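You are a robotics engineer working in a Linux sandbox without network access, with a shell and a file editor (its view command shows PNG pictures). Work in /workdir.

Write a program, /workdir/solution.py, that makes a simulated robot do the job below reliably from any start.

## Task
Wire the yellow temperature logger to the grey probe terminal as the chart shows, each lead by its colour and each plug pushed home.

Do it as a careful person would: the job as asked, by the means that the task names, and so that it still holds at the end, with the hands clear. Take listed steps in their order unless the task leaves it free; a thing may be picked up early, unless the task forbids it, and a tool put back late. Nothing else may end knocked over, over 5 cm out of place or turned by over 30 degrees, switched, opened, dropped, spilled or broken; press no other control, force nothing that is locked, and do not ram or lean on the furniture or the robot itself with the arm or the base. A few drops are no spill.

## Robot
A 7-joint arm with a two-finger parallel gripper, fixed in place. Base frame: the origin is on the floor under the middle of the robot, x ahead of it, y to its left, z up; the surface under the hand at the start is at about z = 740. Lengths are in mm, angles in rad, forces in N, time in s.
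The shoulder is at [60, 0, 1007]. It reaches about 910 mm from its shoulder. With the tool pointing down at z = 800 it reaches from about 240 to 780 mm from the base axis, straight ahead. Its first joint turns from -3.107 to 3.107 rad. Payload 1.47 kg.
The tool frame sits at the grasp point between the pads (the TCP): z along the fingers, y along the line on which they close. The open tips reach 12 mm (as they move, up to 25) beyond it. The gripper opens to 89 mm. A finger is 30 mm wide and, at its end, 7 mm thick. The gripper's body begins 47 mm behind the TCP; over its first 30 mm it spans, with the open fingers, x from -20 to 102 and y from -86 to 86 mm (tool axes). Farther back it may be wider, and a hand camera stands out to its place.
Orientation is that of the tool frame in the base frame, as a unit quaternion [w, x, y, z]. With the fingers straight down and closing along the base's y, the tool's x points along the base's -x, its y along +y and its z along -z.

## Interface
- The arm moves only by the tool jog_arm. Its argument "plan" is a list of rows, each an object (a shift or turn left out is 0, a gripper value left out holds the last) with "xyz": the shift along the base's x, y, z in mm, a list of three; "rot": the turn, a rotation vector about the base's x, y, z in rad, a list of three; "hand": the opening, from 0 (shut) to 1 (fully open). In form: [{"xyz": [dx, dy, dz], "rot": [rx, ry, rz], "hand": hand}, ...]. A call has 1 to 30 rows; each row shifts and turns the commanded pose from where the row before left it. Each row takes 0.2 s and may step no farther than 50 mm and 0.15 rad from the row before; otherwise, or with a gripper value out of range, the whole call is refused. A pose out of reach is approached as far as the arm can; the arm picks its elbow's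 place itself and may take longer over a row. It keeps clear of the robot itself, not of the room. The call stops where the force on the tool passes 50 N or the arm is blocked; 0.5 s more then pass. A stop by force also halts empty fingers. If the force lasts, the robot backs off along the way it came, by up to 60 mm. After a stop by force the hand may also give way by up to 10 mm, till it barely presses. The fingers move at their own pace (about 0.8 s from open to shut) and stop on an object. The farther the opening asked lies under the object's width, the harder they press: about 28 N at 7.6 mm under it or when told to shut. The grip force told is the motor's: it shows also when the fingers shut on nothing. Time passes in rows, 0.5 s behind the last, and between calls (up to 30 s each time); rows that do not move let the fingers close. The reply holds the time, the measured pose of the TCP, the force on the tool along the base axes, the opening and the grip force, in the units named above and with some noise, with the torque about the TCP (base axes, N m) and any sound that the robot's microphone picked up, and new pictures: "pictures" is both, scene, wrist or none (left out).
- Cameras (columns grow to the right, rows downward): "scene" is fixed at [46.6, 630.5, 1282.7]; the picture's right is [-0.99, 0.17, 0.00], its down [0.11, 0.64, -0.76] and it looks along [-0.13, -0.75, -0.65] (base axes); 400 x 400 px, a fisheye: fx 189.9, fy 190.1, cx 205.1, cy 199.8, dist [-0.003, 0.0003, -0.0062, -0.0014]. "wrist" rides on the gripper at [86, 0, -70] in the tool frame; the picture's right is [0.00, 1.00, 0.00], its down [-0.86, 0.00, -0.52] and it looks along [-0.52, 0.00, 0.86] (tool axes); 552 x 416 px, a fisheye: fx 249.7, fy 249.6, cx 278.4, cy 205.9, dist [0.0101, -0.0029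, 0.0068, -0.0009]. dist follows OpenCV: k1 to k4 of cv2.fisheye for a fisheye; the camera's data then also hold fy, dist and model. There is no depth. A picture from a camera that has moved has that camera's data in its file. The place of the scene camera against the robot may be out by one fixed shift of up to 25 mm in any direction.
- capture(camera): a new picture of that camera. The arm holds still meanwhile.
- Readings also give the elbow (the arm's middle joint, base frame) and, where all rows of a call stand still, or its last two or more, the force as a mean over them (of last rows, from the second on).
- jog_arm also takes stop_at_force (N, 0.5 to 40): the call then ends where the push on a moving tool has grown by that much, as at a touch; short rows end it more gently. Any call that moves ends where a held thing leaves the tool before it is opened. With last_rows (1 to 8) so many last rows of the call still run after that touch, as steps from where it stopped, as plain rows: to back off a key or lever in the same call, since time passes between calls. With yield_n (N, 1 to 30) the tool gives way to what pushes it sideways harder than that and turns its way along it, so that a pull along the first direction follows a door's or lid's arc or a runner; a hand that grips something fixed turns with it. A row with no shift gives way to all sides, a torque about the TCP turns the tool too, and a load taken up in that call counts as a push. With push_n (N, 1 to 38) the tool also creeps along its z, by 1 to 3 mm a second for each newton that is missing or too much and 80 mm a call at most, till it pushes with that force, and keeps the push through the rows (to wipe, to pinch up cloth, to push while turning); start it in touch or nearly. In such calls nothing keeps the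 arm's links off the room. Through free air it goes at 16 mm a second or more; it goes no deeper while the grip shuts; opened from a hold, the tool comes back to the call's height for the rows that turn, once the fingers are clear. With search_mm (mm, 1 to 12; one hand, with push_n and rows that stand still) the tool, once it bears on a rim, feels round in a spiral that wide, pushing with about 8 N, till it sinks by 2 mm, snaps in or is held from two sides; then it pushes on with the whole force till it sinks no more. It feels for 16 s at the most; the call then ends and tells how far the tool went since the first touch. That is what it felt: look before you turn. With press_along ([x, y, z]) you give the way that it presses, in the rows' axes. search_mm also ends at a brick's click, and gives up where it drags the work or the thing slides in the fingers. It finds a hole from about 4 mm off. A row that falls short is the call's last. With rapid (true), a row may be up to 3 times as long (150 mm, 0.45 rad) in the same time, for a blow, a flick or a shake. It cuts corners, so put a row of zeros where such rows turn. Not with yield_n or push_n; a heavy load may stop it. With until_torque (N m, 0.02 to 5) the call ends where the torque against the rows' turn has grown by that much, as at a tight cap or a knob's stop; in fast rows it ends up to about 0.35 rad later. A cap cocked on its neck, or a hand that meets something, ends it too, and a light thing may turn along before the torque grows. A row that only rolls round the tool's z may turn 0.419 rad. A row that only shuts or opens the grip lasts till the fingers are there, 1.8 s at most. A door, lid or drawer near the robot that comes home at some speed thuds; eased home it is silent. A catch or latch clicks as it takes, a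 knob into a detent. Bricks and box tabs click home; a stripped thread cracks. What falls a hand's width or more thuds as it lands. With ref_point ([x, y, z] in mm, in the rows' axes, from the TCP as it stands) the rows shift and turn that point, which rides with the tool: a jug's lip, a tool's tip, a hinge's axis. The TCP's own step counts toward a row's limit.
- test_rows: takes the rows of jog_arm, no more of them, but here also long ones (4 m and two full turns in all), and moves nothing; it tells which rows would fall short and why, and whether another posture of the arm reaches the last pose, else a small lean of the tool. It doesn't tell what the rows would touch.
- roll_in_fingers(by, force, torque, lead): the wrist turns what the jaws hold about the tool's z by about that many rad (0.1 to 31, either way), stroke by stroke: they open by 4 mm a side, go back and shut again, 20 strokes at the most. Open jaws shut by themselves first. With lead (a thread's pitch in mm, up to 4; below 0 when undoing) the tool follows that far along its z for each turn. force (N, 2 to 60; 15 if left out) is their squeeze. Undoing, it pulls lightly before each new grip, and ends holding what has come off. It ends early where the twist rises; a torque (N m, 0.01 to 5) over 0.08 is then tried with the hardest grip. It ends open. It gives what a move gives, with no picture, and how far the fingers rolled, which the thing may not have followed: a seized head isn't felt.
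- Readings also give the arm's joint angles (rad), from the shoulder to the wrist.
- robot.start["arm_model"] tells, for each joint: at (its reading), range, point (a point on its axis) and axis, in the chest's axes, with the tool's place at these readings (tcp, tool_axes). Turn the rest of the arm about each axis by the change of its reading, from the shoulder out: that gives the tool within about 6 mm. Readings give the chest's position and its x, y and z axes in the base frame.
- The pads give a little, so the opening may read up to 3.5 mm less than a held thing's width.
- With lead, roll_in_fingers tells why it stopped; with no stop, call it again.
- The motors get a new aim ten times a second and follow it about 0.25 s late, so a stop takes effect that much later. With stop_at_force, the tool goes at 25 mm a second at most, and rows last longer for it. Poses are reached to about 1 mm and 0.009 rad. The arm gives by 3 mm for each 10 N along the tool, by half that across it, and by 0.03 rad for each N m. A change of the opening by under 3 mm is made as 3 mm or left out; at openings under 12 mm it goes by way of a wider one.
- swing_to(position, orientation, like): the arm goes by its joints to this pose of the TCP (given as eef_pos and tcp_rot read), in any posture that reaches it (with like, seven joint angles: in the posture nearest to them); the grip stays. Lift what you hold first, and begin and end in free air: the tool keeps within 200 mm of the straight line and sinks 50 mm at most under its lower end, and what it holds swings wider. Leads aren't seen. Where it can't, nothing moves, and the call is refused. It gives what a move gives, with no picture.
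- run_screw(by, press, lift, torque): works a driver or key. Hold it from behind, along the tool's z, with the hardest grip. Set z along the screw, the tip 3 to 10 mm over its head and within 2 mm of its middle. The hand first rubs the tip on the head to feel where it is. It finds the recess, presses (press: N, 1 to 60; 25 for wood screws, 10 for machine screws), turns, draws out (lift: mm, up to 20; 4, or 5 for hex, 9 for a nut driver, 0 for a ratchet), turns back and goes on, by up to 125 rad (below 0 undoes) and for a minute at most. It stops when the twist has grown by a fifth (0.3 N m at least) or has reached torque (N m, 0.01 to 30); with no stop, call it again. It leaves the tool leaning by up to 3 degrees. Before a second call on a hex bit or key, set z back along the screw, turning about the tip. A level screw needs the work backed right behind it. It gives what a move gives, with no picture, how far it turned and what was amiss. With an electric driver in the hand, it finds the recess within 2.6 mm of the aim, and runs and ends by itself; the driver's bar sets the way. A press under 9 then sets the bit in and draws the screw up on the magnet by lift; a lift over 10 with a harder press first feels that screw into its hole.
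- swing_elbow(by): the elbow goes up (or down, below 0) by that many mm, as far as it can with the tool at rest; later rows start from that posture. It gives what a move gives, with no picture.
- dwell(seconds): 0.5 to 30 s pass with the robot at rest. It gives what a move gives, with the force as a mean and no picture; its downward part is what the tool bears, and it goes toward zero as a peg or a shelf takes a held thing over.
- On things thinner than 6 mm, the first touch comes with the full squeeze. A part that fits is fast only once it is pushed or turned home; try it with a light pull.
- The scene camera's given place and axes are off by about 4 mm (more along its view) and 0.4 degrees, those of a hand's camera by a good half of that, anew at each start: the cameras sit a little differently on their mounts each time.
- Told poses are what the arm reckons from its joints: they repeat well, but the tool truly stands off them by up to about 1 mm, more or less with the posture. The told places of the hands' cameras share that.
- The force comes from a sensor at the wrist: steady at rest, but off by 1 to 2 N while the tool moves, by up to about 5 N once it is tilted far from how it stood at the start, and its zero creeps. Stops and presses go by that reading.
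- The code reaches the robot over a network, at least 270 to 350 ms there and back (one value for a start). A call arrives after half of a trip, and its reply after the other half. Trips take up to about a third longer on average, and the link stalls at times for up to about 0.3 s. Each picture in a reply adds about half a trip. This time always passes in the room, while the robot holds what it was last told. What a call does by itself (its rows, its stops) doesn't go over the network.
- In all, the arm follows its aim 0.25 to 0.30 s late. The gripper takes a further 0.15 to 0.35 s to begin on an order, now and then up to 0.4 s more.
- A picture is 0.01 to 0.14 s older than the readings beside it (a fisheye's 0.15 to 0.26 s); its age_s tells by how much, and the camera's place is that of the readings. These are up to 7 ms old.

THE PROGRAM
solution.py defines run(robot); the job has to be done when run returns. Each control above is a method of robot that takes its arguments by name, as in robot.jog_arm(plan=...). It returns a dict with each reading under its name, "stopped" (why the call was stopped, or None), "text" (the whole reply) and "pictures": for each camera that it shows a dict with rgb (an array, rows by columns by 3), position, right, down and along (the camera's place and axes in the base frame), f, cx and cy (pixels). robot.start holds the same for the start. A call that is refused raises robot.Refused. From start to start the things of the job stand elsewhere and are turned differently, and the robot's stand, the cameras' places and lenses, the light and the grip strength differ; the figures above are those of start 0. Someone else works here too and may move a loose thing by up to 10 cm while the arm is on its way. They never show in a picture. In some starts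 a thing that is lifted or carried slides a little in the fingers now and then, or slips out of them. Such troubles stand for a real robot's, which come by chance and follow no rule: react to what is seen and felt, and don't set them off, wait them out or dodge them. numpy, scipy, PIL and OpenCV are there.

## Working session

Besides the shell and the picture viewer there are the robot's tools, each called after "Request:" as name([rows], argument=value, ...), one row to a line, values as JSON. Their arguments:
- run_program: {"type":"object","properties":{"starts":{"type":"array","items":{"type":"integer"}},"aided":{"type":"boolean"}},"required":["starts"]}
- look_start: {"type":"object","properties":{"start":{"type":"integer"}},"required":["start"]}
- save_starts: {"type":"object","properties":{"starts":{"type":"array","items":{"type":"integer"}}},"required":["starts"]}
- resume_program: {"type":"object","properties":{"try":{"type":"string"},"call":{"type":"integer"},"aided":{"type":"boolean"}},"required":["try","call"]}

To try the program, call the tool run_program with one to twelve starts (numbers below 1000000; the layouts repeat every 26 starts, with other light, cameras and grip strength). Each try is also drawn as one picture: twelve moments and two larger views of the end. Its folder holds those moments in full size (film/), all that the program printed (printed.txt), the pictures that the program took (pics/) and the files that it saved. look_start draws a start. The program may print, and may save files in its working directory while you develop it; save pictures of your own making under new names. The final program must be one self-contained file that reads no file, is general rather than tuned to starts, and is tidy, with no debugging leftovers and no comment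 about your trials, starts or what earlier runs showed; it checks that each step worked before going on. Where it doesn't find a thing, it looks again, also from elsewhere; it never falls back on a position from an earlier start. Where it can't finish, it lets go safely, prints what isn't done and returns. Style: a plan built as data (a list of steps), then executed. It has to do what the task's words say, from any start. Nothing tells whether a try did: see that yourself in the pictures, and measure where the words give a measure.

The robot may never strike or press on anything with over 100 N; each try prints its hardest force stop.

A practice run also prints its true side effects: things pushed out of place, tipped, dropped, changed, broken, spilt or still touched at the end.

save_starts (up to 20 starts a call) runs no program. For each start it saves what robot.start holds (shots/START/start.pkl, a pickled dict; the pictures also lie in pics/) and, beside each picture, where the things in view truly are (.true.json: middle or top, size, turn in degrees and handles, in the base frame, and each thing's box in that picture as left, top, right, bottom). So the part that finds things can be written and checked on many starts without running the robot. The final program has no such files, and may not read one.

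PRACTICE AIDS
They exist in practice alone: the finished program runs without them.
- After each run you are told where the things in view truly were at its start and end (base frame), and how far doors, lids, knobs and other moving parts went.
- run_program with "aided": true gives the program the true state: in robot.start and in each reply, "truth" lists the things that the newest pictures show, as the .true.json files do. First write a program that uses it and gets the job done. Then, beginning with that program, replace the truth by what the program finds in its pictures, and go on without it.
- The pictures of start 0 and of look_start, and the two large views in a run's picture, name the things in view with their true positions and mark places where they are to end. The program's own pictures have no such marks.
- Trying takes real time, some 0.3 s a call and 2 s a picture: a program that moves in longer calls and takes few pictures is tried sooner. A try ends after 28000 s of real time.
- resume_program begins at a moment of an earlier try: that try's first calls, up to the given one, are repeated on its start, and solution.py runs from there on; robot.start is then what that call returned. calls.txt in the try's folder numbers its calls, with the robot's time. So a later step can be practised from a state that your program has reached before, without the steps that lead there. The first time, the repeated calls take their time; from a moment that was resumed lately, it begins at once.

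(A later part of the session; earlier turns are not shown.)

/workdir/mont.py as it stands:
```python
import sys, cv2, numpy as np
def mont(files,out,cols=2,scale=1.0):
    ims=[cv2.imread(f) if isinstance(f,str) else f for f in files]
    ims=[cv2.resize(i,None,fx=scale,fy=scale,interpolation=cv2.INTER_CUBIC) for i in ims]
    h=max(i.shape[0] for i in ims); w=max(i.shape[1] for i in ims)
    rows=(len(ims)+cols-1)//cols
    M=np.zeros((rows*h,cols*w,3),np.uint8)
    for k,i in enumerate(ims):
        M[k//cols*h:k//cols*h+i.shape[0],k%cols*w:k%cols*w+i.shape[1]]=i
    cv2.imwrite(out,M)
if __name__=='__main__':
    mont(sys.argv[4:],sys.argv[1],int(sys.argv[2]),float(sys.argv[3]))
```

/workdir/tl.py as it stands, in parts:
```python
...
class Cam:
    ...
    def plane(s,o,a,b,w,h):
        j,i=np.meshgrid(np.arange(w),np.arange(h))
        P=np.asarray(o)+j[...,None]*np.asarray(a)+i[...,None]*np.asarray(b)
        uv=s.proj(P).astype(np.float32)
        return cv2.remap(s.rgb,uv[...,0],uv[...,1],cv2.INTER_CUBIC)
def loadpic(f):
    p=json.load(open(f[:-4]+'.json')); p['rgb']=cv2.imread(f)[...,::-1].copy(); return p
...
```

View /workdir/v/a.png

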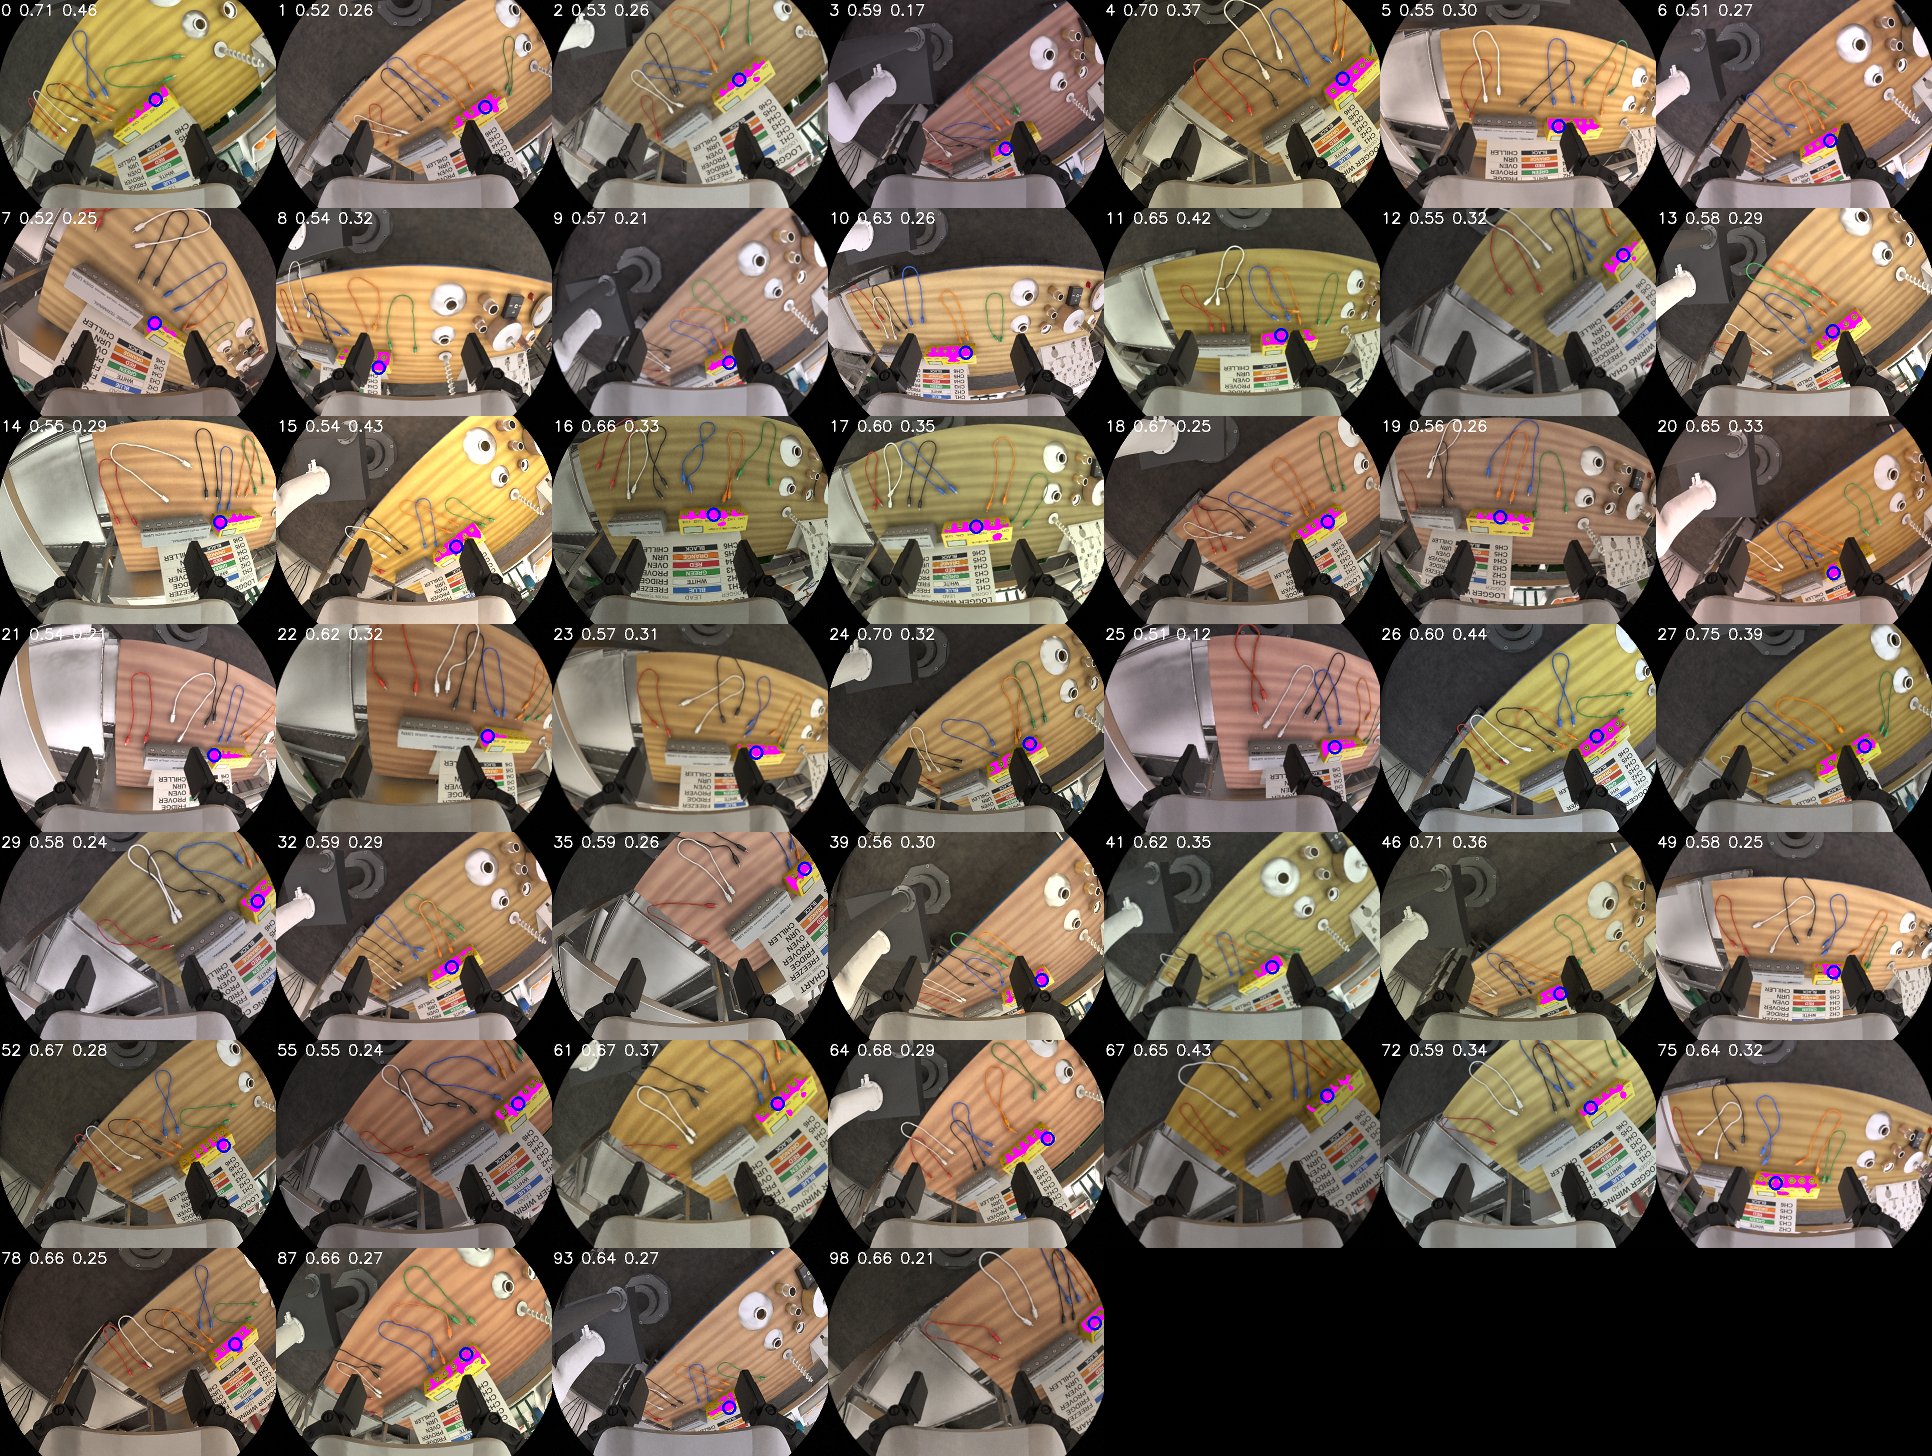

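```bash
cd /workdir; python3 - <<'E'
from tl import *
fs=sorted(glob.glob('runs/004_start5/pics/*_wrist.png'))[1:]
C=[Cam(loadpic(f)) for f in fs]
a=np.array([-.05,-1,0])*.2; 
im=C[3].plane(np.array([611.4,312.8,783.6])-a*300+[0,0,50],a,[0,0,-.2],600,500)[...,::-1].copy()
im2=C[4].plane(np.array([596.5,14,784])-a*300+[0,0,50],a,[0,0,-.2],600,500)[...,::-1].copy()
fs=sorted(glob.glob('runs/005_start5/pics/*_wrist.png'))
D=[Cam(loadpic(f)) for f in fs]
o=[im,im2]
for k,c in((4,[479,-21]),(5,[513,-76]),(5,[479,-21]),(7,[479,-21])):
    o.append(D[k].plane(np.array([c[0]+50,c[1]+60,751.3-3.7 if k<7 else 791.3-3.7]),[0,-.2,0],[-.2,0,0],600,500)[...,::-1].copy())
for i in o:
    for x in range(0,600,25):
        for y in range(0,500,25): cv2.circle(i,(x,y),1 if (x%50 or y%50) else 2,(255,0,255),-1)
mont(o,'v/a.png',3)
E
```

```text
(no output)
```

View /workdir/v/a.png

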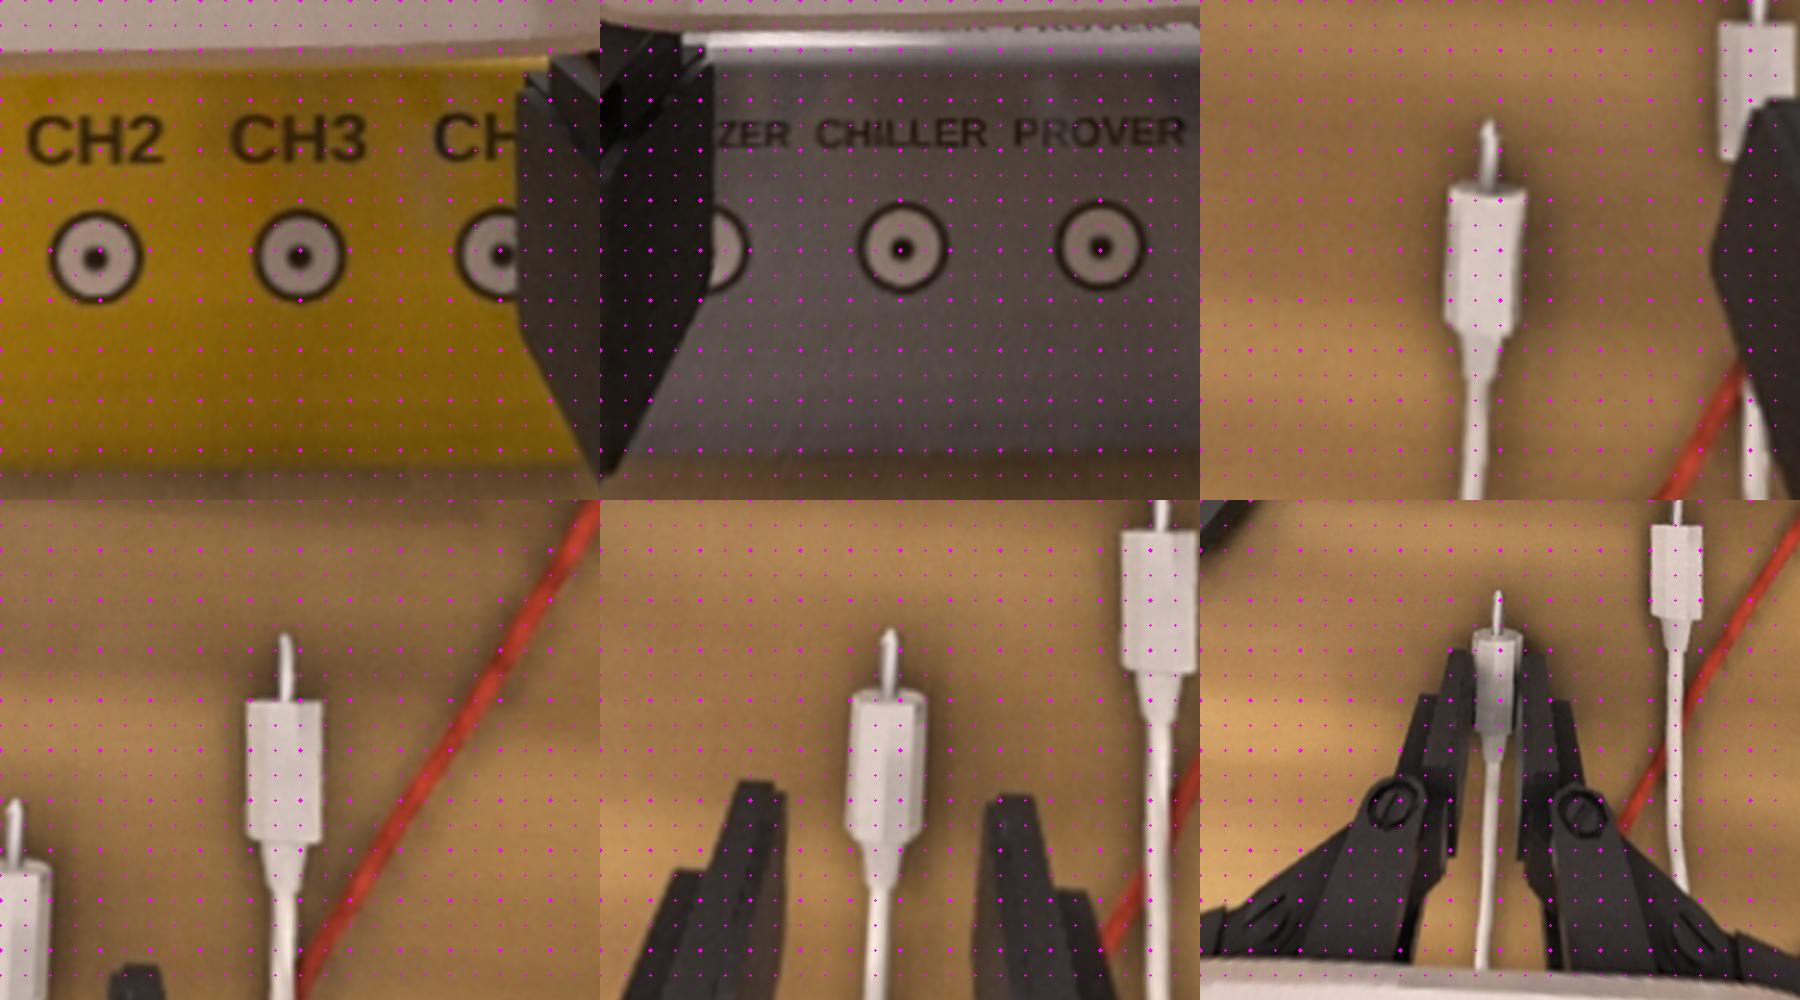

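```bash
cd /workdir; mkdir -p src; cat > src/00_head.py <<'E'
"""Wire the temperature logger to the probe terminal as the chart shows.

Lengths are in mm, angles in rad. A pose is [x, y, z, yaw, pitch, roll]: yaw is the heading of the
hand's camera side, pitch leans the fingers toward that side, roll leans them to the left of it.
"""
import itertools
from dataclasses import dataclass, field

import cv2
import numpy as np
from scipy import ndimage
from scipy.optimize import least_squares, linear_sum_assignment
from scipy.spatial.transform import Rotation

UP = np.array([0.0, 0.0, 1.0])
SHOULDER = np.array([60.0, 0.0, 1007.0])
FULL_OPENING = 89.0
ROUGH_TABLE_Z = 740.0

# Nominal sizes of the parts; the true ones differ by a few percent.
SOCKET_PITCH = 40.0
SOCKET_HEIGHT = 43.0
BOX_HEIGHT, BOX_DEPTH, BOX_END = 86.0, 75.0, 30.0
PLUG_RADIUS, PLUG_BODY, PIN, BOOT = 7.25, 28.0, 13.5, 9.5
CORD_RADIUS = 2.3

COLOURS = ("blue", "white", "green", "red", "orange", "black")


class Trouble(Exception):
    """A step did not work."""


def heading(yaw):
    return np.array([np.cos(yaw), np.sin(yaw), 0.0])


def wrap(angle):
    return (angle + np.pi) % (2 * np.pi) - np.pi


def bearing(point):
    return np.arctan2(point[1] - SHOULDER[1], point[0] - SHOULDER[0])


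def radius(point):
    return np.hypot(point[0] - SHOULDER[0], point[1] - SHOULDER[1])


def blur(image, sigma):
    return cv2.GaussianBlur(image, (0, 0), sigma)

E
cat > src/10_view.py <<'E'

# ---------------------------------------------------------------- camera

class View:
    """A fisheye picture with its geometry. `mount` corrects the told pose (shift, turn)."""

    def __init__(self, picture, opening, mount=np.zeros(6)):
        self.picture = picture
        self.opening = opening
        self.rgb = np.asarray(picture["rgb"], np.float32)
        self.focal = np.array([picture["f"], picture.get("fy", picture["f"])])
        self.centre = np.array([picture["cx"], picture["cy"]])
        self.dist = np.asarray(picture.get("dist", np.zeros(4)), float)
        u, _, vt = np.linalg.svd(np.array([picture["right"], picture["down"], picture["along"]], float))
        self.told_axes = u @ vt
        self.remount(mount)

    def remount(self, mount):
        self.position = np.asarray(self.picture["position"], float) + mount[:3] @ self.told_axes
        self.axes = Rotation.from_rotvec(mount[3:]).as_matrix() @ self.told_axes

    def _stretch(self, angle):
        a, k = angle * angle, self.dist
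        return 1 + a * (k[0] + a * (k[1] + a * (k[2] + a * k[3])))

    def project(self, points):
        q = (np.asarray(points, float) - self.position) @ self.axes.T
        off_axis = np.hypot(q[..., 0], q[..., 1]) + 1e-9
        angle = np.minimum(np.arctan2(off_axis, q[..., 2]), 1.5)
        return self.centre + self.focal * q[..., :2] * (angle * self._stretch(angle) / off_axis)[..., None]

    def ray(self, pixel):
        flat = (np.asarray(pixel, float) - self.centre) / self.focal
        length = angle = np.linalg.norm(flat) + 1e-9
        for _ in range(6):
            angle = length / self._stretch(angle)
        return np.append(np.sin(angle) * flat / length, np.cos(angle)) @ self.axes

    def at_height(self, pixel, z):
        ray = self.ray(pixel)
        return self.position + ray * (z - self.position[2]) / min(ray[2], -1e-3)

    def sample(self, points, image=None):
        pixels = self.project(points).astype(np.float32)
        return cv2.remap(self.rgb if image is None else image, pixels[..., 0], pixels[..., 1], cv2.INTER_LINEAR)


def grid(origin, along, down, columns, rows):
    """Points origin + column * along + row * down, as an array rows x columns x 3."""
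    return origin + np.asarray(columns)[None, :, None] * along + np.asarray(rows)[:, None, None] * down


def peak(scores):
    """Sub-pixel (column, row) and height of the highest score."""
    row, column = np.unravel_index(np.argmax(scores), scores.shape)
    place = []
    for line, i in ((scores[row], column), (scores[:, column], row)):
        if 0 < i < len(line) - 1:
            i = i + 0.5 * (line[i - 1] - line[i + 1]) / min(line[i - 1] - 2 * line[i] + line[i + 1], -1e-9)
        place.append(i)
    return np.array(place, float), float(scores[row, column])

E
cat > src/20_boxes.py <<'E'

# ---------------------------------------------------------------- boxes and sockets

@dataclass
class Box:
    """A row of six sockets: its middle, the heading into the box and the spacing."""
    middle: np.ndarray
    yaw: float
    pitch: float

    @property
    def inward(self):
        return heading(self.yaw)

    @property
    def right(self):
        return heading(self.yaw - np.pi / 2)

    @property
    def scale(self):
        return self.pitch / SOCKET_PITCH

    def socket(self, index):
        return self.middle + (index - 2.5) * self.pitch * self.right

    def local(self, points):
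        """Coordinates to the right of, in front of and above the middle of the row."""
        return (np.asarray(points) - self.middle) @ np.array([self.right, -self.inward, UP]).T

    def world(self, right, front, above=0.0):
        return self.middle + right * self.right - front * self.inward + above * UP

    def clearance(self, points):
        """Distance of the points from the housing."""
        low = np.array([-2.5 * SOCKET_PITCH - BOX_END, -BOX_DEPTH, -SOCKET_HEIGHT - 10]) * self.scale
        high = np.array([2.5 * SOCKET_PITCH + BOX_END, 0.0, BOX_HEIGHT - SOCKET_HEIGHT]) * self.scale
        local = self.local(points)
        outside = np.maximum(low - local, local - high)
        return np.linalg.norm(np.maximum(outside, 0), axis=-1) + np.minimum(outside.max(axis=-1), 0)


def yellowness(rgb):
    lifted = rgb + 10
    return (lifted[..., :2].min(axis=-1) - lifted[..., 2]) / lifted[..., :2].max(axis=-1)


def spot_logger(view):
    """Rough place of the most yellow thing within reach, or None."""
    scores = blur(yellowness(blur(view.rgb, 1.2)), 4)
    pixel, score = peak(scores)
    place = view.at_height(pixel, ROUGH_TABLE_Z + SOCKET_HEIGHT)
    return place if score > 0.42 and 300 < radius(place) < 1000 else None


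def find_socket_row(view, near, yellow):
    """The best row of six evenly spaced bright discs around `near`, on a yellow or a plain face."""
    steps = np.arange(-260.0, 261.0)
    points = grid(near, heading(0), heading(np.pi / 2), steps, steps)
    flat = view.sample(points)
    blue = np.ascontiguousarray(flat[..., 2])
    around = blur(blue, 8)
    discs = (blur(blue, 3.5) - around) / (around + 20)
    rows, columns = np.nonzero((discs == ndimage.maximum_filter(discs, 13)) & (discs > 0.03))
    order = np.argsort(-discs[rows, columns])[:250]
    spots = np.column_stack([columns, rows])[order].astype(float)
    tint = yellowness(blur(flat, 8))
    best_score, best = 0.04, None
    for first, last in itertools.combinations(spots, 2):
        if abs(np.linalg.norm(last - first) / (5 * SOCKET_PITCH) - 1) > 0.12:
            continue
        comb = first + np.linspace(0, 1, 11)[:, None] * (last - first)
        if np.linalg.norm(comb[::2, None] - spots, axis=2).min(axis=1).max() > 4.5:
            continue
        column, row = np.round(comb).astype(int).T
        score = np.sort(discs[row, column][::2])[:3].mean() - discs[row, column][1::2].max()
        if score > best_score and (np.median(tint[row, column][1::2]) > 0.3) == yellow:
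            best_score, best = score, points[row[[0, -1]], column[[0, -1]]]
    if best is None:
        return None
    middle, span = best.mean(axis=0), best[1] - best[0]
    yaw = np.arctan2(span[0], -span[1])
    if heading(yaw) @ (middle - view.position) < 0:
        yaw = wrap(yaw + np.pi)
    return Box(middle, yaw, np.linalg.norm(span) / 5)


def sight_socket(view, box, index, window):
    """Pixel of an empty socket within `window` of where the box has it, or None."""
    step = 0.4
    half = np.arange(-27, 28) * step
    distance = np.hypot(half[None], half[:, None]) / box.scale
    template = np.select([distance < 2.3, distance < 7.8, distance < 9.3], [0.0, 1.0, 0.0], 0.3).astype(np.float32)
    sight = box.socket(index) - view.position
    grain = 0.9 * np.linalg.norm(sight) / view.focal[0] / step
    facing = sight @ box.inward / np.linalg.norm(sight)
    if facing < 0.25:
        return None
    template = cv2.GaussianBlur(template, (0, 0), sigmaX=grain, sigmaY=grain / facing)
    reach = int(window / step)
    steps = np.arange(-27 - reach, 28 + reach) * step
    patch = view.sample(grid(box.socket(index), box.right, -UP, steps, steps))
    scores = cv2.matchTemplate(patch[..., 1:].mean(axis=2), template, cv2.TM_CCOEFF_NORMED)
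    place, score = peak(scores)
    if score < 0.7 or np.abs(place - reach).max() >= reach - 1:
        return None
    right, down = (place - reach) * step
    return view.project(box.socket(index) + right * box.right - down * UP)


def adjust(boxes, sightings):
    """Fit the boxes and the camera's mount to sightings (view, box name, socket index, pixel)."""
    names = list(boxes)
    views = list({id(s[0]): s[0] for s in sightings}.values())
    spread = np.array([2.5] * 3 + [0.005] * 3)

    def apply(values):
        for view in views:
            view.remount(values[:6] * spread)
        for name, part in zip(names, values[6:].reshape(-1, 5)):
            boxes[name] = Box(part[:3].copy(), part[3], part[4])

    def misfit(values):
        apply(values)
        errors = np.array([view.project(boxes[name].socket(index)) - pixel for view, name, index, pixel in sightings])
        priors = [[(box.middle[2] - ROUGH_TABLE_Z - SOCKET_HEIGHT) / 10, (box.pitch - SOCKET_PITCH) / 1.5]
                  for box in boxes.values()]
        return np.concatenate([errors.ravel() / 0.8, values[:6], np.ravel(priors)])

    first = np.concatenate([np.zeros(6)] + [[*boxes[n].middle, boxes[n].yaw, boxes[n].pitch] for n in names])
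    fit = least_squares(misfit, first, loss="soft_l1", x_scale="jac")
    errors = misfit(fit.x)[:2 * len(sightings)] * 0.8
    return fit.x[:6] * spread, float(np.sqrt(np.mean(errors ** 2)))

E
cat > build.py <<'E'
import glob
open('/workdir/core.py','w').write(''.join(open(f).read() for f in sorted(glob.glob('/workdir/src/*.py'))).rstrip()+'\n')
E
python3 build.py; cat > t2.py <<'E'
from tl import *
import core as c, time
np.set_printoptions(suppress=True,precision=2,linewidth=200)
for d in sorted(glob.glob('runs/011*/log.pkl')):
    for k,r in enumerate(pickle.load(open(d,'rb'))):
        v=c.View(r['pictures']['wrist'],89)
        t=time.time()
        p=c.spot_logger(v)
        b=c.find_socket_row(v,p,True) if p is not None else None
        b2=None
        if b: b2=c.find_socket_row(v,b.world(300,0),False)
        print(d,k,p,b,b2,[c.sight_socket(v,b,i,6) is not None for i in range(6)] if b else '', round(time.time()-t,2))
fs=sorted(glob.glob('runs/004_start5/pics/*_wrist.png'))[1:]+sorted(glob.glob('runs/005_start5/pics/*_wrist.png'))[1:]
V=[c.View(loadpic(f),89) for f in fs]
v=V[1]; b=c.find_socket_row(v,c.spot_logger(v),True); boxes={'l':b,'t':c.find_socket_row(v,b.world(300,0),False)}
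print(boxes)
for it,w in enumerate((14,5,3)):
    S=[(v,n,i,p) for v in V for n in boxes for i in range(6) if (p:=c.sight_socket(v,boxes[n],i,w)) is not None]
    m,e=c.adjust(boxes,S)
    for v in V: v.remount(m)
    print(len(S),m[:3],m[3:]*57.3,e,boxes,boxes['t'].socket(0))
for k,v in enumerate(V): print(k,[(n,i,*np.round(v.project(boxes[n].socket(i))-p,1).tolist()) for vv,n,i,p in S if vv is v])
E
python3 t2.py
```

```text
runs/011_start0/log.pkl 0 [606.64 442.64 783.  ] Box(middle=array([556.64, 361.14, 783.  ]), yaw=np.float64(0.7680988512415771), pitch=np.float64(40.87688833558641)) None [True, True, True, True, True, True] 0.56
runs/011_start0/log.pkl 1 [592.18 447.87 783.  ] Box(middle=array([558.18, 355.87, 783.  ]), yaw=np.float64(0.7715101674664813), pitch=np.float64(40.7332787779231)) None [True, True, True, True, True, True] 0.65
runs/011_start0/log.pkl 2 [606.17 428.87 783.  ] None None  0.33
runs/011_start12/log.pkl 0 None None None  0.02
runs/011_start12/log.pkl 1 [308.46 615.18 783.  ] None None  0.17
runs/011_start12/log.pkl 2 [304.15 615.29 783.  ] Box(middle=array([267.65, 612.79, 783.  ]), yaw=np.float64(0.8368233714154236), pitch=np.float64(38.51752847730498)) Box(middle=array([494.9 , 411.84, 783.  ]), yaw=np.float64(0.8475889232263214), pitch=np.float64(38.68281272089712)) [True, True, True, True, True, True] 0.59
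runs/011_start15/log.pkl 0 None None None  0.02
runs/011_start15/log.pkl 1 [360.25 599.54 783.  ] Box(middle=array([354.75, 573.54, 783.  ]), yaw=np.float64(0.7961504371885493), pitch=np.float64(39.45883931389771)) Box(middle=array([567.65, 366.7 , 783.  ]), yaw=np.float64(0.7961504371885493), pitch=np.float64(39.45883931389771)) [True, True, True, True, True, True] 0.6
runs/011_start15/log.pkl 2 [423.76 614.8  783.  ] Box(middle=array([354.26, 571.8 , 783.  ]), yaw=np.float64(0.7961504371885495), pitch=np.float64(39.45883931389771)) None [True, True, True, True, True, True] 0.65
runs/011_start4/log.pkl 0 None None None  0.02
runs/011_start4/log.pkl 1 [425.05 544.39 783.  ] Box(middle=array([408.05, 591.39, 783.  ]), yaw=np.float64(0.7499520231387335), pitch=np.float64(39.90588928967753)) Box(middle=array([618.53, 380.37, 783.  ]), yaw=np.float64(0.7476154650582236), pitch=np.float64(41.183006204015754)) [True, True, True, True, True, True] 0.64
runs/011_start4/log.pkl 2 [423.17 551.08 783.  ] Box(middle=array([411.67, 602.58, 783.  ]), yaw=np.float64(0.7578189509977075), pitch=np.float64(41.02779545625136)) Box(middle=array([624.87, 377.18, 783.  ]), yaw=np.float64(0.7486254497945716), pitch=np.float64(42.31359119715555)) [True, True, True, True, True, True] 0.62
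runs/011_start7/log.pkl 0 [ 630.27 -175.67  783.  ] Box(middle=array([ 643.77, -185.67,  783.  ]), yaw=np.float64(-0.6659692373791088), pitch=np.float64(39.16988639248268)) None [True, True, True, True, True, True] 0.45
runs/011_start7/log.pkl 1 [ 627.11 -167.19  783.  ] None None  0.15
runs/011_start7/log.pkl 2 None None None  0.02
runs/011_start9/log.pkl 0 None None None  0.02
runs/011_start9/log.pkl 1 [248.54 654.01 783.  ] None None  0.12
runs/011_start9/log.pkl 2 [244.19 626.53 783.  ] None None  0.22
{'l': Box(middle=array([616.31, 297.33, 783.  ]), yaw=np.float64(-0.0482716503336515), pitch=np.float64(41.44828102587609)), 't': Box(middle=array([603.83, -11.82, 783.  ]), yaw=np.float64(-0.03862811877601757), pitch=np.float64(41.43090633814327))}
61 [ 0.02 -0.99 -4.08] [ 0.33 -0.11 -0.04] 0.20489223142852617 {'l': Box(middle=array([607.  , 293.23, 787.22]), yaw=np.float64(-0.04125495577416165), pitch=np.float64(40.29573805579477)), 't': Box(middle=array([594.86,  -6.11, 787.15]), yaw=np.float64(-0.04045236541670098), pitch=np.float64(40.192123292188775))} [598.93  94.28 787.15]
81 [ 1.55 -1.69 -5.04] [ 0.42 -0.21  0.01] 0.2661008139427381 {'l': Box(middle=array([605.76, 295.17, 788.08]), yaw=np.float64(-0.040595478103060516), pitch=np.float64(40.22220328046868)), 't': Box(middle=array([594.25,  -4.19, 787.59]), yaw=np.float64(-0.03904279893380304), pitch=np.float64(40.34970527193667))} [598.19  96.61 787.59]
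101 [ 1.45 -1.6  -5.24] [ 0.39 -0.26  0.04] 0.28526945185690183 {'l': Box(middle=array([605.38, 295.36, 788.4 ]), yaw=np.float64(-0.03911052349085151), pitch=np.float64(40.18820189699376)), 't': Box(middle=array([594.3 ,  -4.12, 787.7 ]), yaw=np.float64(-0.0382368390825398), pitch=np.float64(40.41711044742807))} [598.16  96.85 787.7 ]
0 [('l', 0, -0.3, -0.3), ('l', 1, -0.1, -0.1), ('l', 3, -0.1, -0.3), ('l', 4, 0.1, 0.0), ('l', 5, 0.1, -0.1), ('t', 0, 0.2, -0.1), ('t', 1, 0.1, 0.1), ('t', 2, -0.1, 0.0), ('t', 4, -0.3, 0.2), ('t', 5, -0.2, 0.1)]
1 [('l', 0, -0.2, 0.4), ('l', 1, -0.1, 0.5), ('l', 2, 0.0, 0.5), ('l', 3, 0.1, 0.4), ('l', 4, 0.2, 0.4), ('l', 5, 0.2, 0.4), ('t', 0, 0.3, 0.2), ('t', 1, 0.1, 0.2), ('t', 2, -0.1, 0.2), ('t', 3, -0.3, 0.1), ('t', 4, -0.5, 0.2), ('t', 5, -0.6, 0.2)]
2 [('l', 0, 0.2, -0.6), ('l', 1, 0.1, -0.7), ('l', 2, 0.2, -0.6), ('l', 3, 0.2, -0.7), ('l', 5, 0.0, -0.5), ('t', 0, 0.2, -0.4), ('t', 1, -0.0, -0.4), ('t', 2, -0.1, -0.5)]
3 [('l', 1, 0.2, 0.1), ('l', 2, 0.2, 0.1), ('l', 3, -0.3, 0.2), ('l', 5, -0.4, 0.1), ('t', 0, -0.0, -0.1)]
4 [('l', 3, 0.0, 0.3), ('l', 4, 0.0, 0.2), ('l', 5, 0.3, 0.2), ('t', 0, -0.1, 0.2), ('t', 2, 0.3, 0.4), ('t', 3, 0.1, 0.5), ('t', 5, -0.3, 0.5)]
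5 [('l', 5, -0.2, -0.0), ('t', 0, -0.5, -0.1), ('t', 1, -0.3, -0.1), ('t', 2, -0.3, -0.1), ('t', 4, -0.4, 0.0), ('t', 5, -0.7, -0.0)]
6 [('l', 4, -0.1, -0.3), ('l', 5, 0.1, -0.2), ('t', 0, 0.2, -0.5), ('t', 3, 0.7, 0.0)]
7 [('l', 3, 0.1, 0.3), ('l', 4, -0.1, -0.1), ('l', 5, 0.2, -0.0), ('t', 0, 0.3, -0.1)]
8 [('l', 3, 0.1, 0.3), ('l', 4, -0.1, -0.1), ('l', 5, 0.1, -0.1), ('t', 0, 0.3, -0.2)]
9 [('t', 4, 0.5, -0.3)]
10 [('l', 0, 0.4, -0.2), ('l', 1, 0.4, -0.1), ('l', 2, 0.3, -0.1), ('l', 3, 0.3, -0.2), ('l', 4, 0.2, -0.2), ('l', 5, 0.1, -0.1), ('t', 0, -0.1, -0.2), ('t', 1, -0.1, -0.2), ('t', 2, -0.0, -0.2), ('t', 3, -0.0, -0.0), ('t', 4, -0.2, 0.1), ('t', 5, -0.4, 0.3)]
11 [('t', 0, 0.6, 0.6), ('t', 1, 0.5, 0.6), ('t', 2, 0.5, 0.6), ('t', 3, 0.4, 0.7), ('t', 4, 0.1, 0.7), ('t', 5, 0.1, 0.6)]
12 [('t', 0, 0.2, -0.2), ('t', 1, 0.1, -0.2), ('t', 2, 0.1, -0.2), ('t', 3, 0.1, -0.2), ('t', 4, 0.1, -0.1), ('t', 5, 0.1, -0.1)]
13 [('t', 0, -0.1, -0.2), ('t', 1, -0.2, -0.2), ('t', 2, -0.3, -0.2), ('t', 3, -0.1, -0.1), ('t', 4, -0.0, -0.1), ('t', 5, 0.0, -0.1)]
14 [('t', 1, -0.0, 0.0), ('t', 5, -0.6, -0.1)]
15 [('t', 1, -0.2, 0.5), ('t', 5, -0.4, 0.4)]
16 [('t', 0, 0.1, -0.2), ('t', 1, -0.1, -0.2), ('t', 2, -0.2, -0.2), ('t', 3, -0.2, -0.1), ('t', 4, -0.2, -0.2), ('t', 5, -0.2, -0.2)]
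17 []
18 []
19 []
20 []
21 []
22 []
23 []
```

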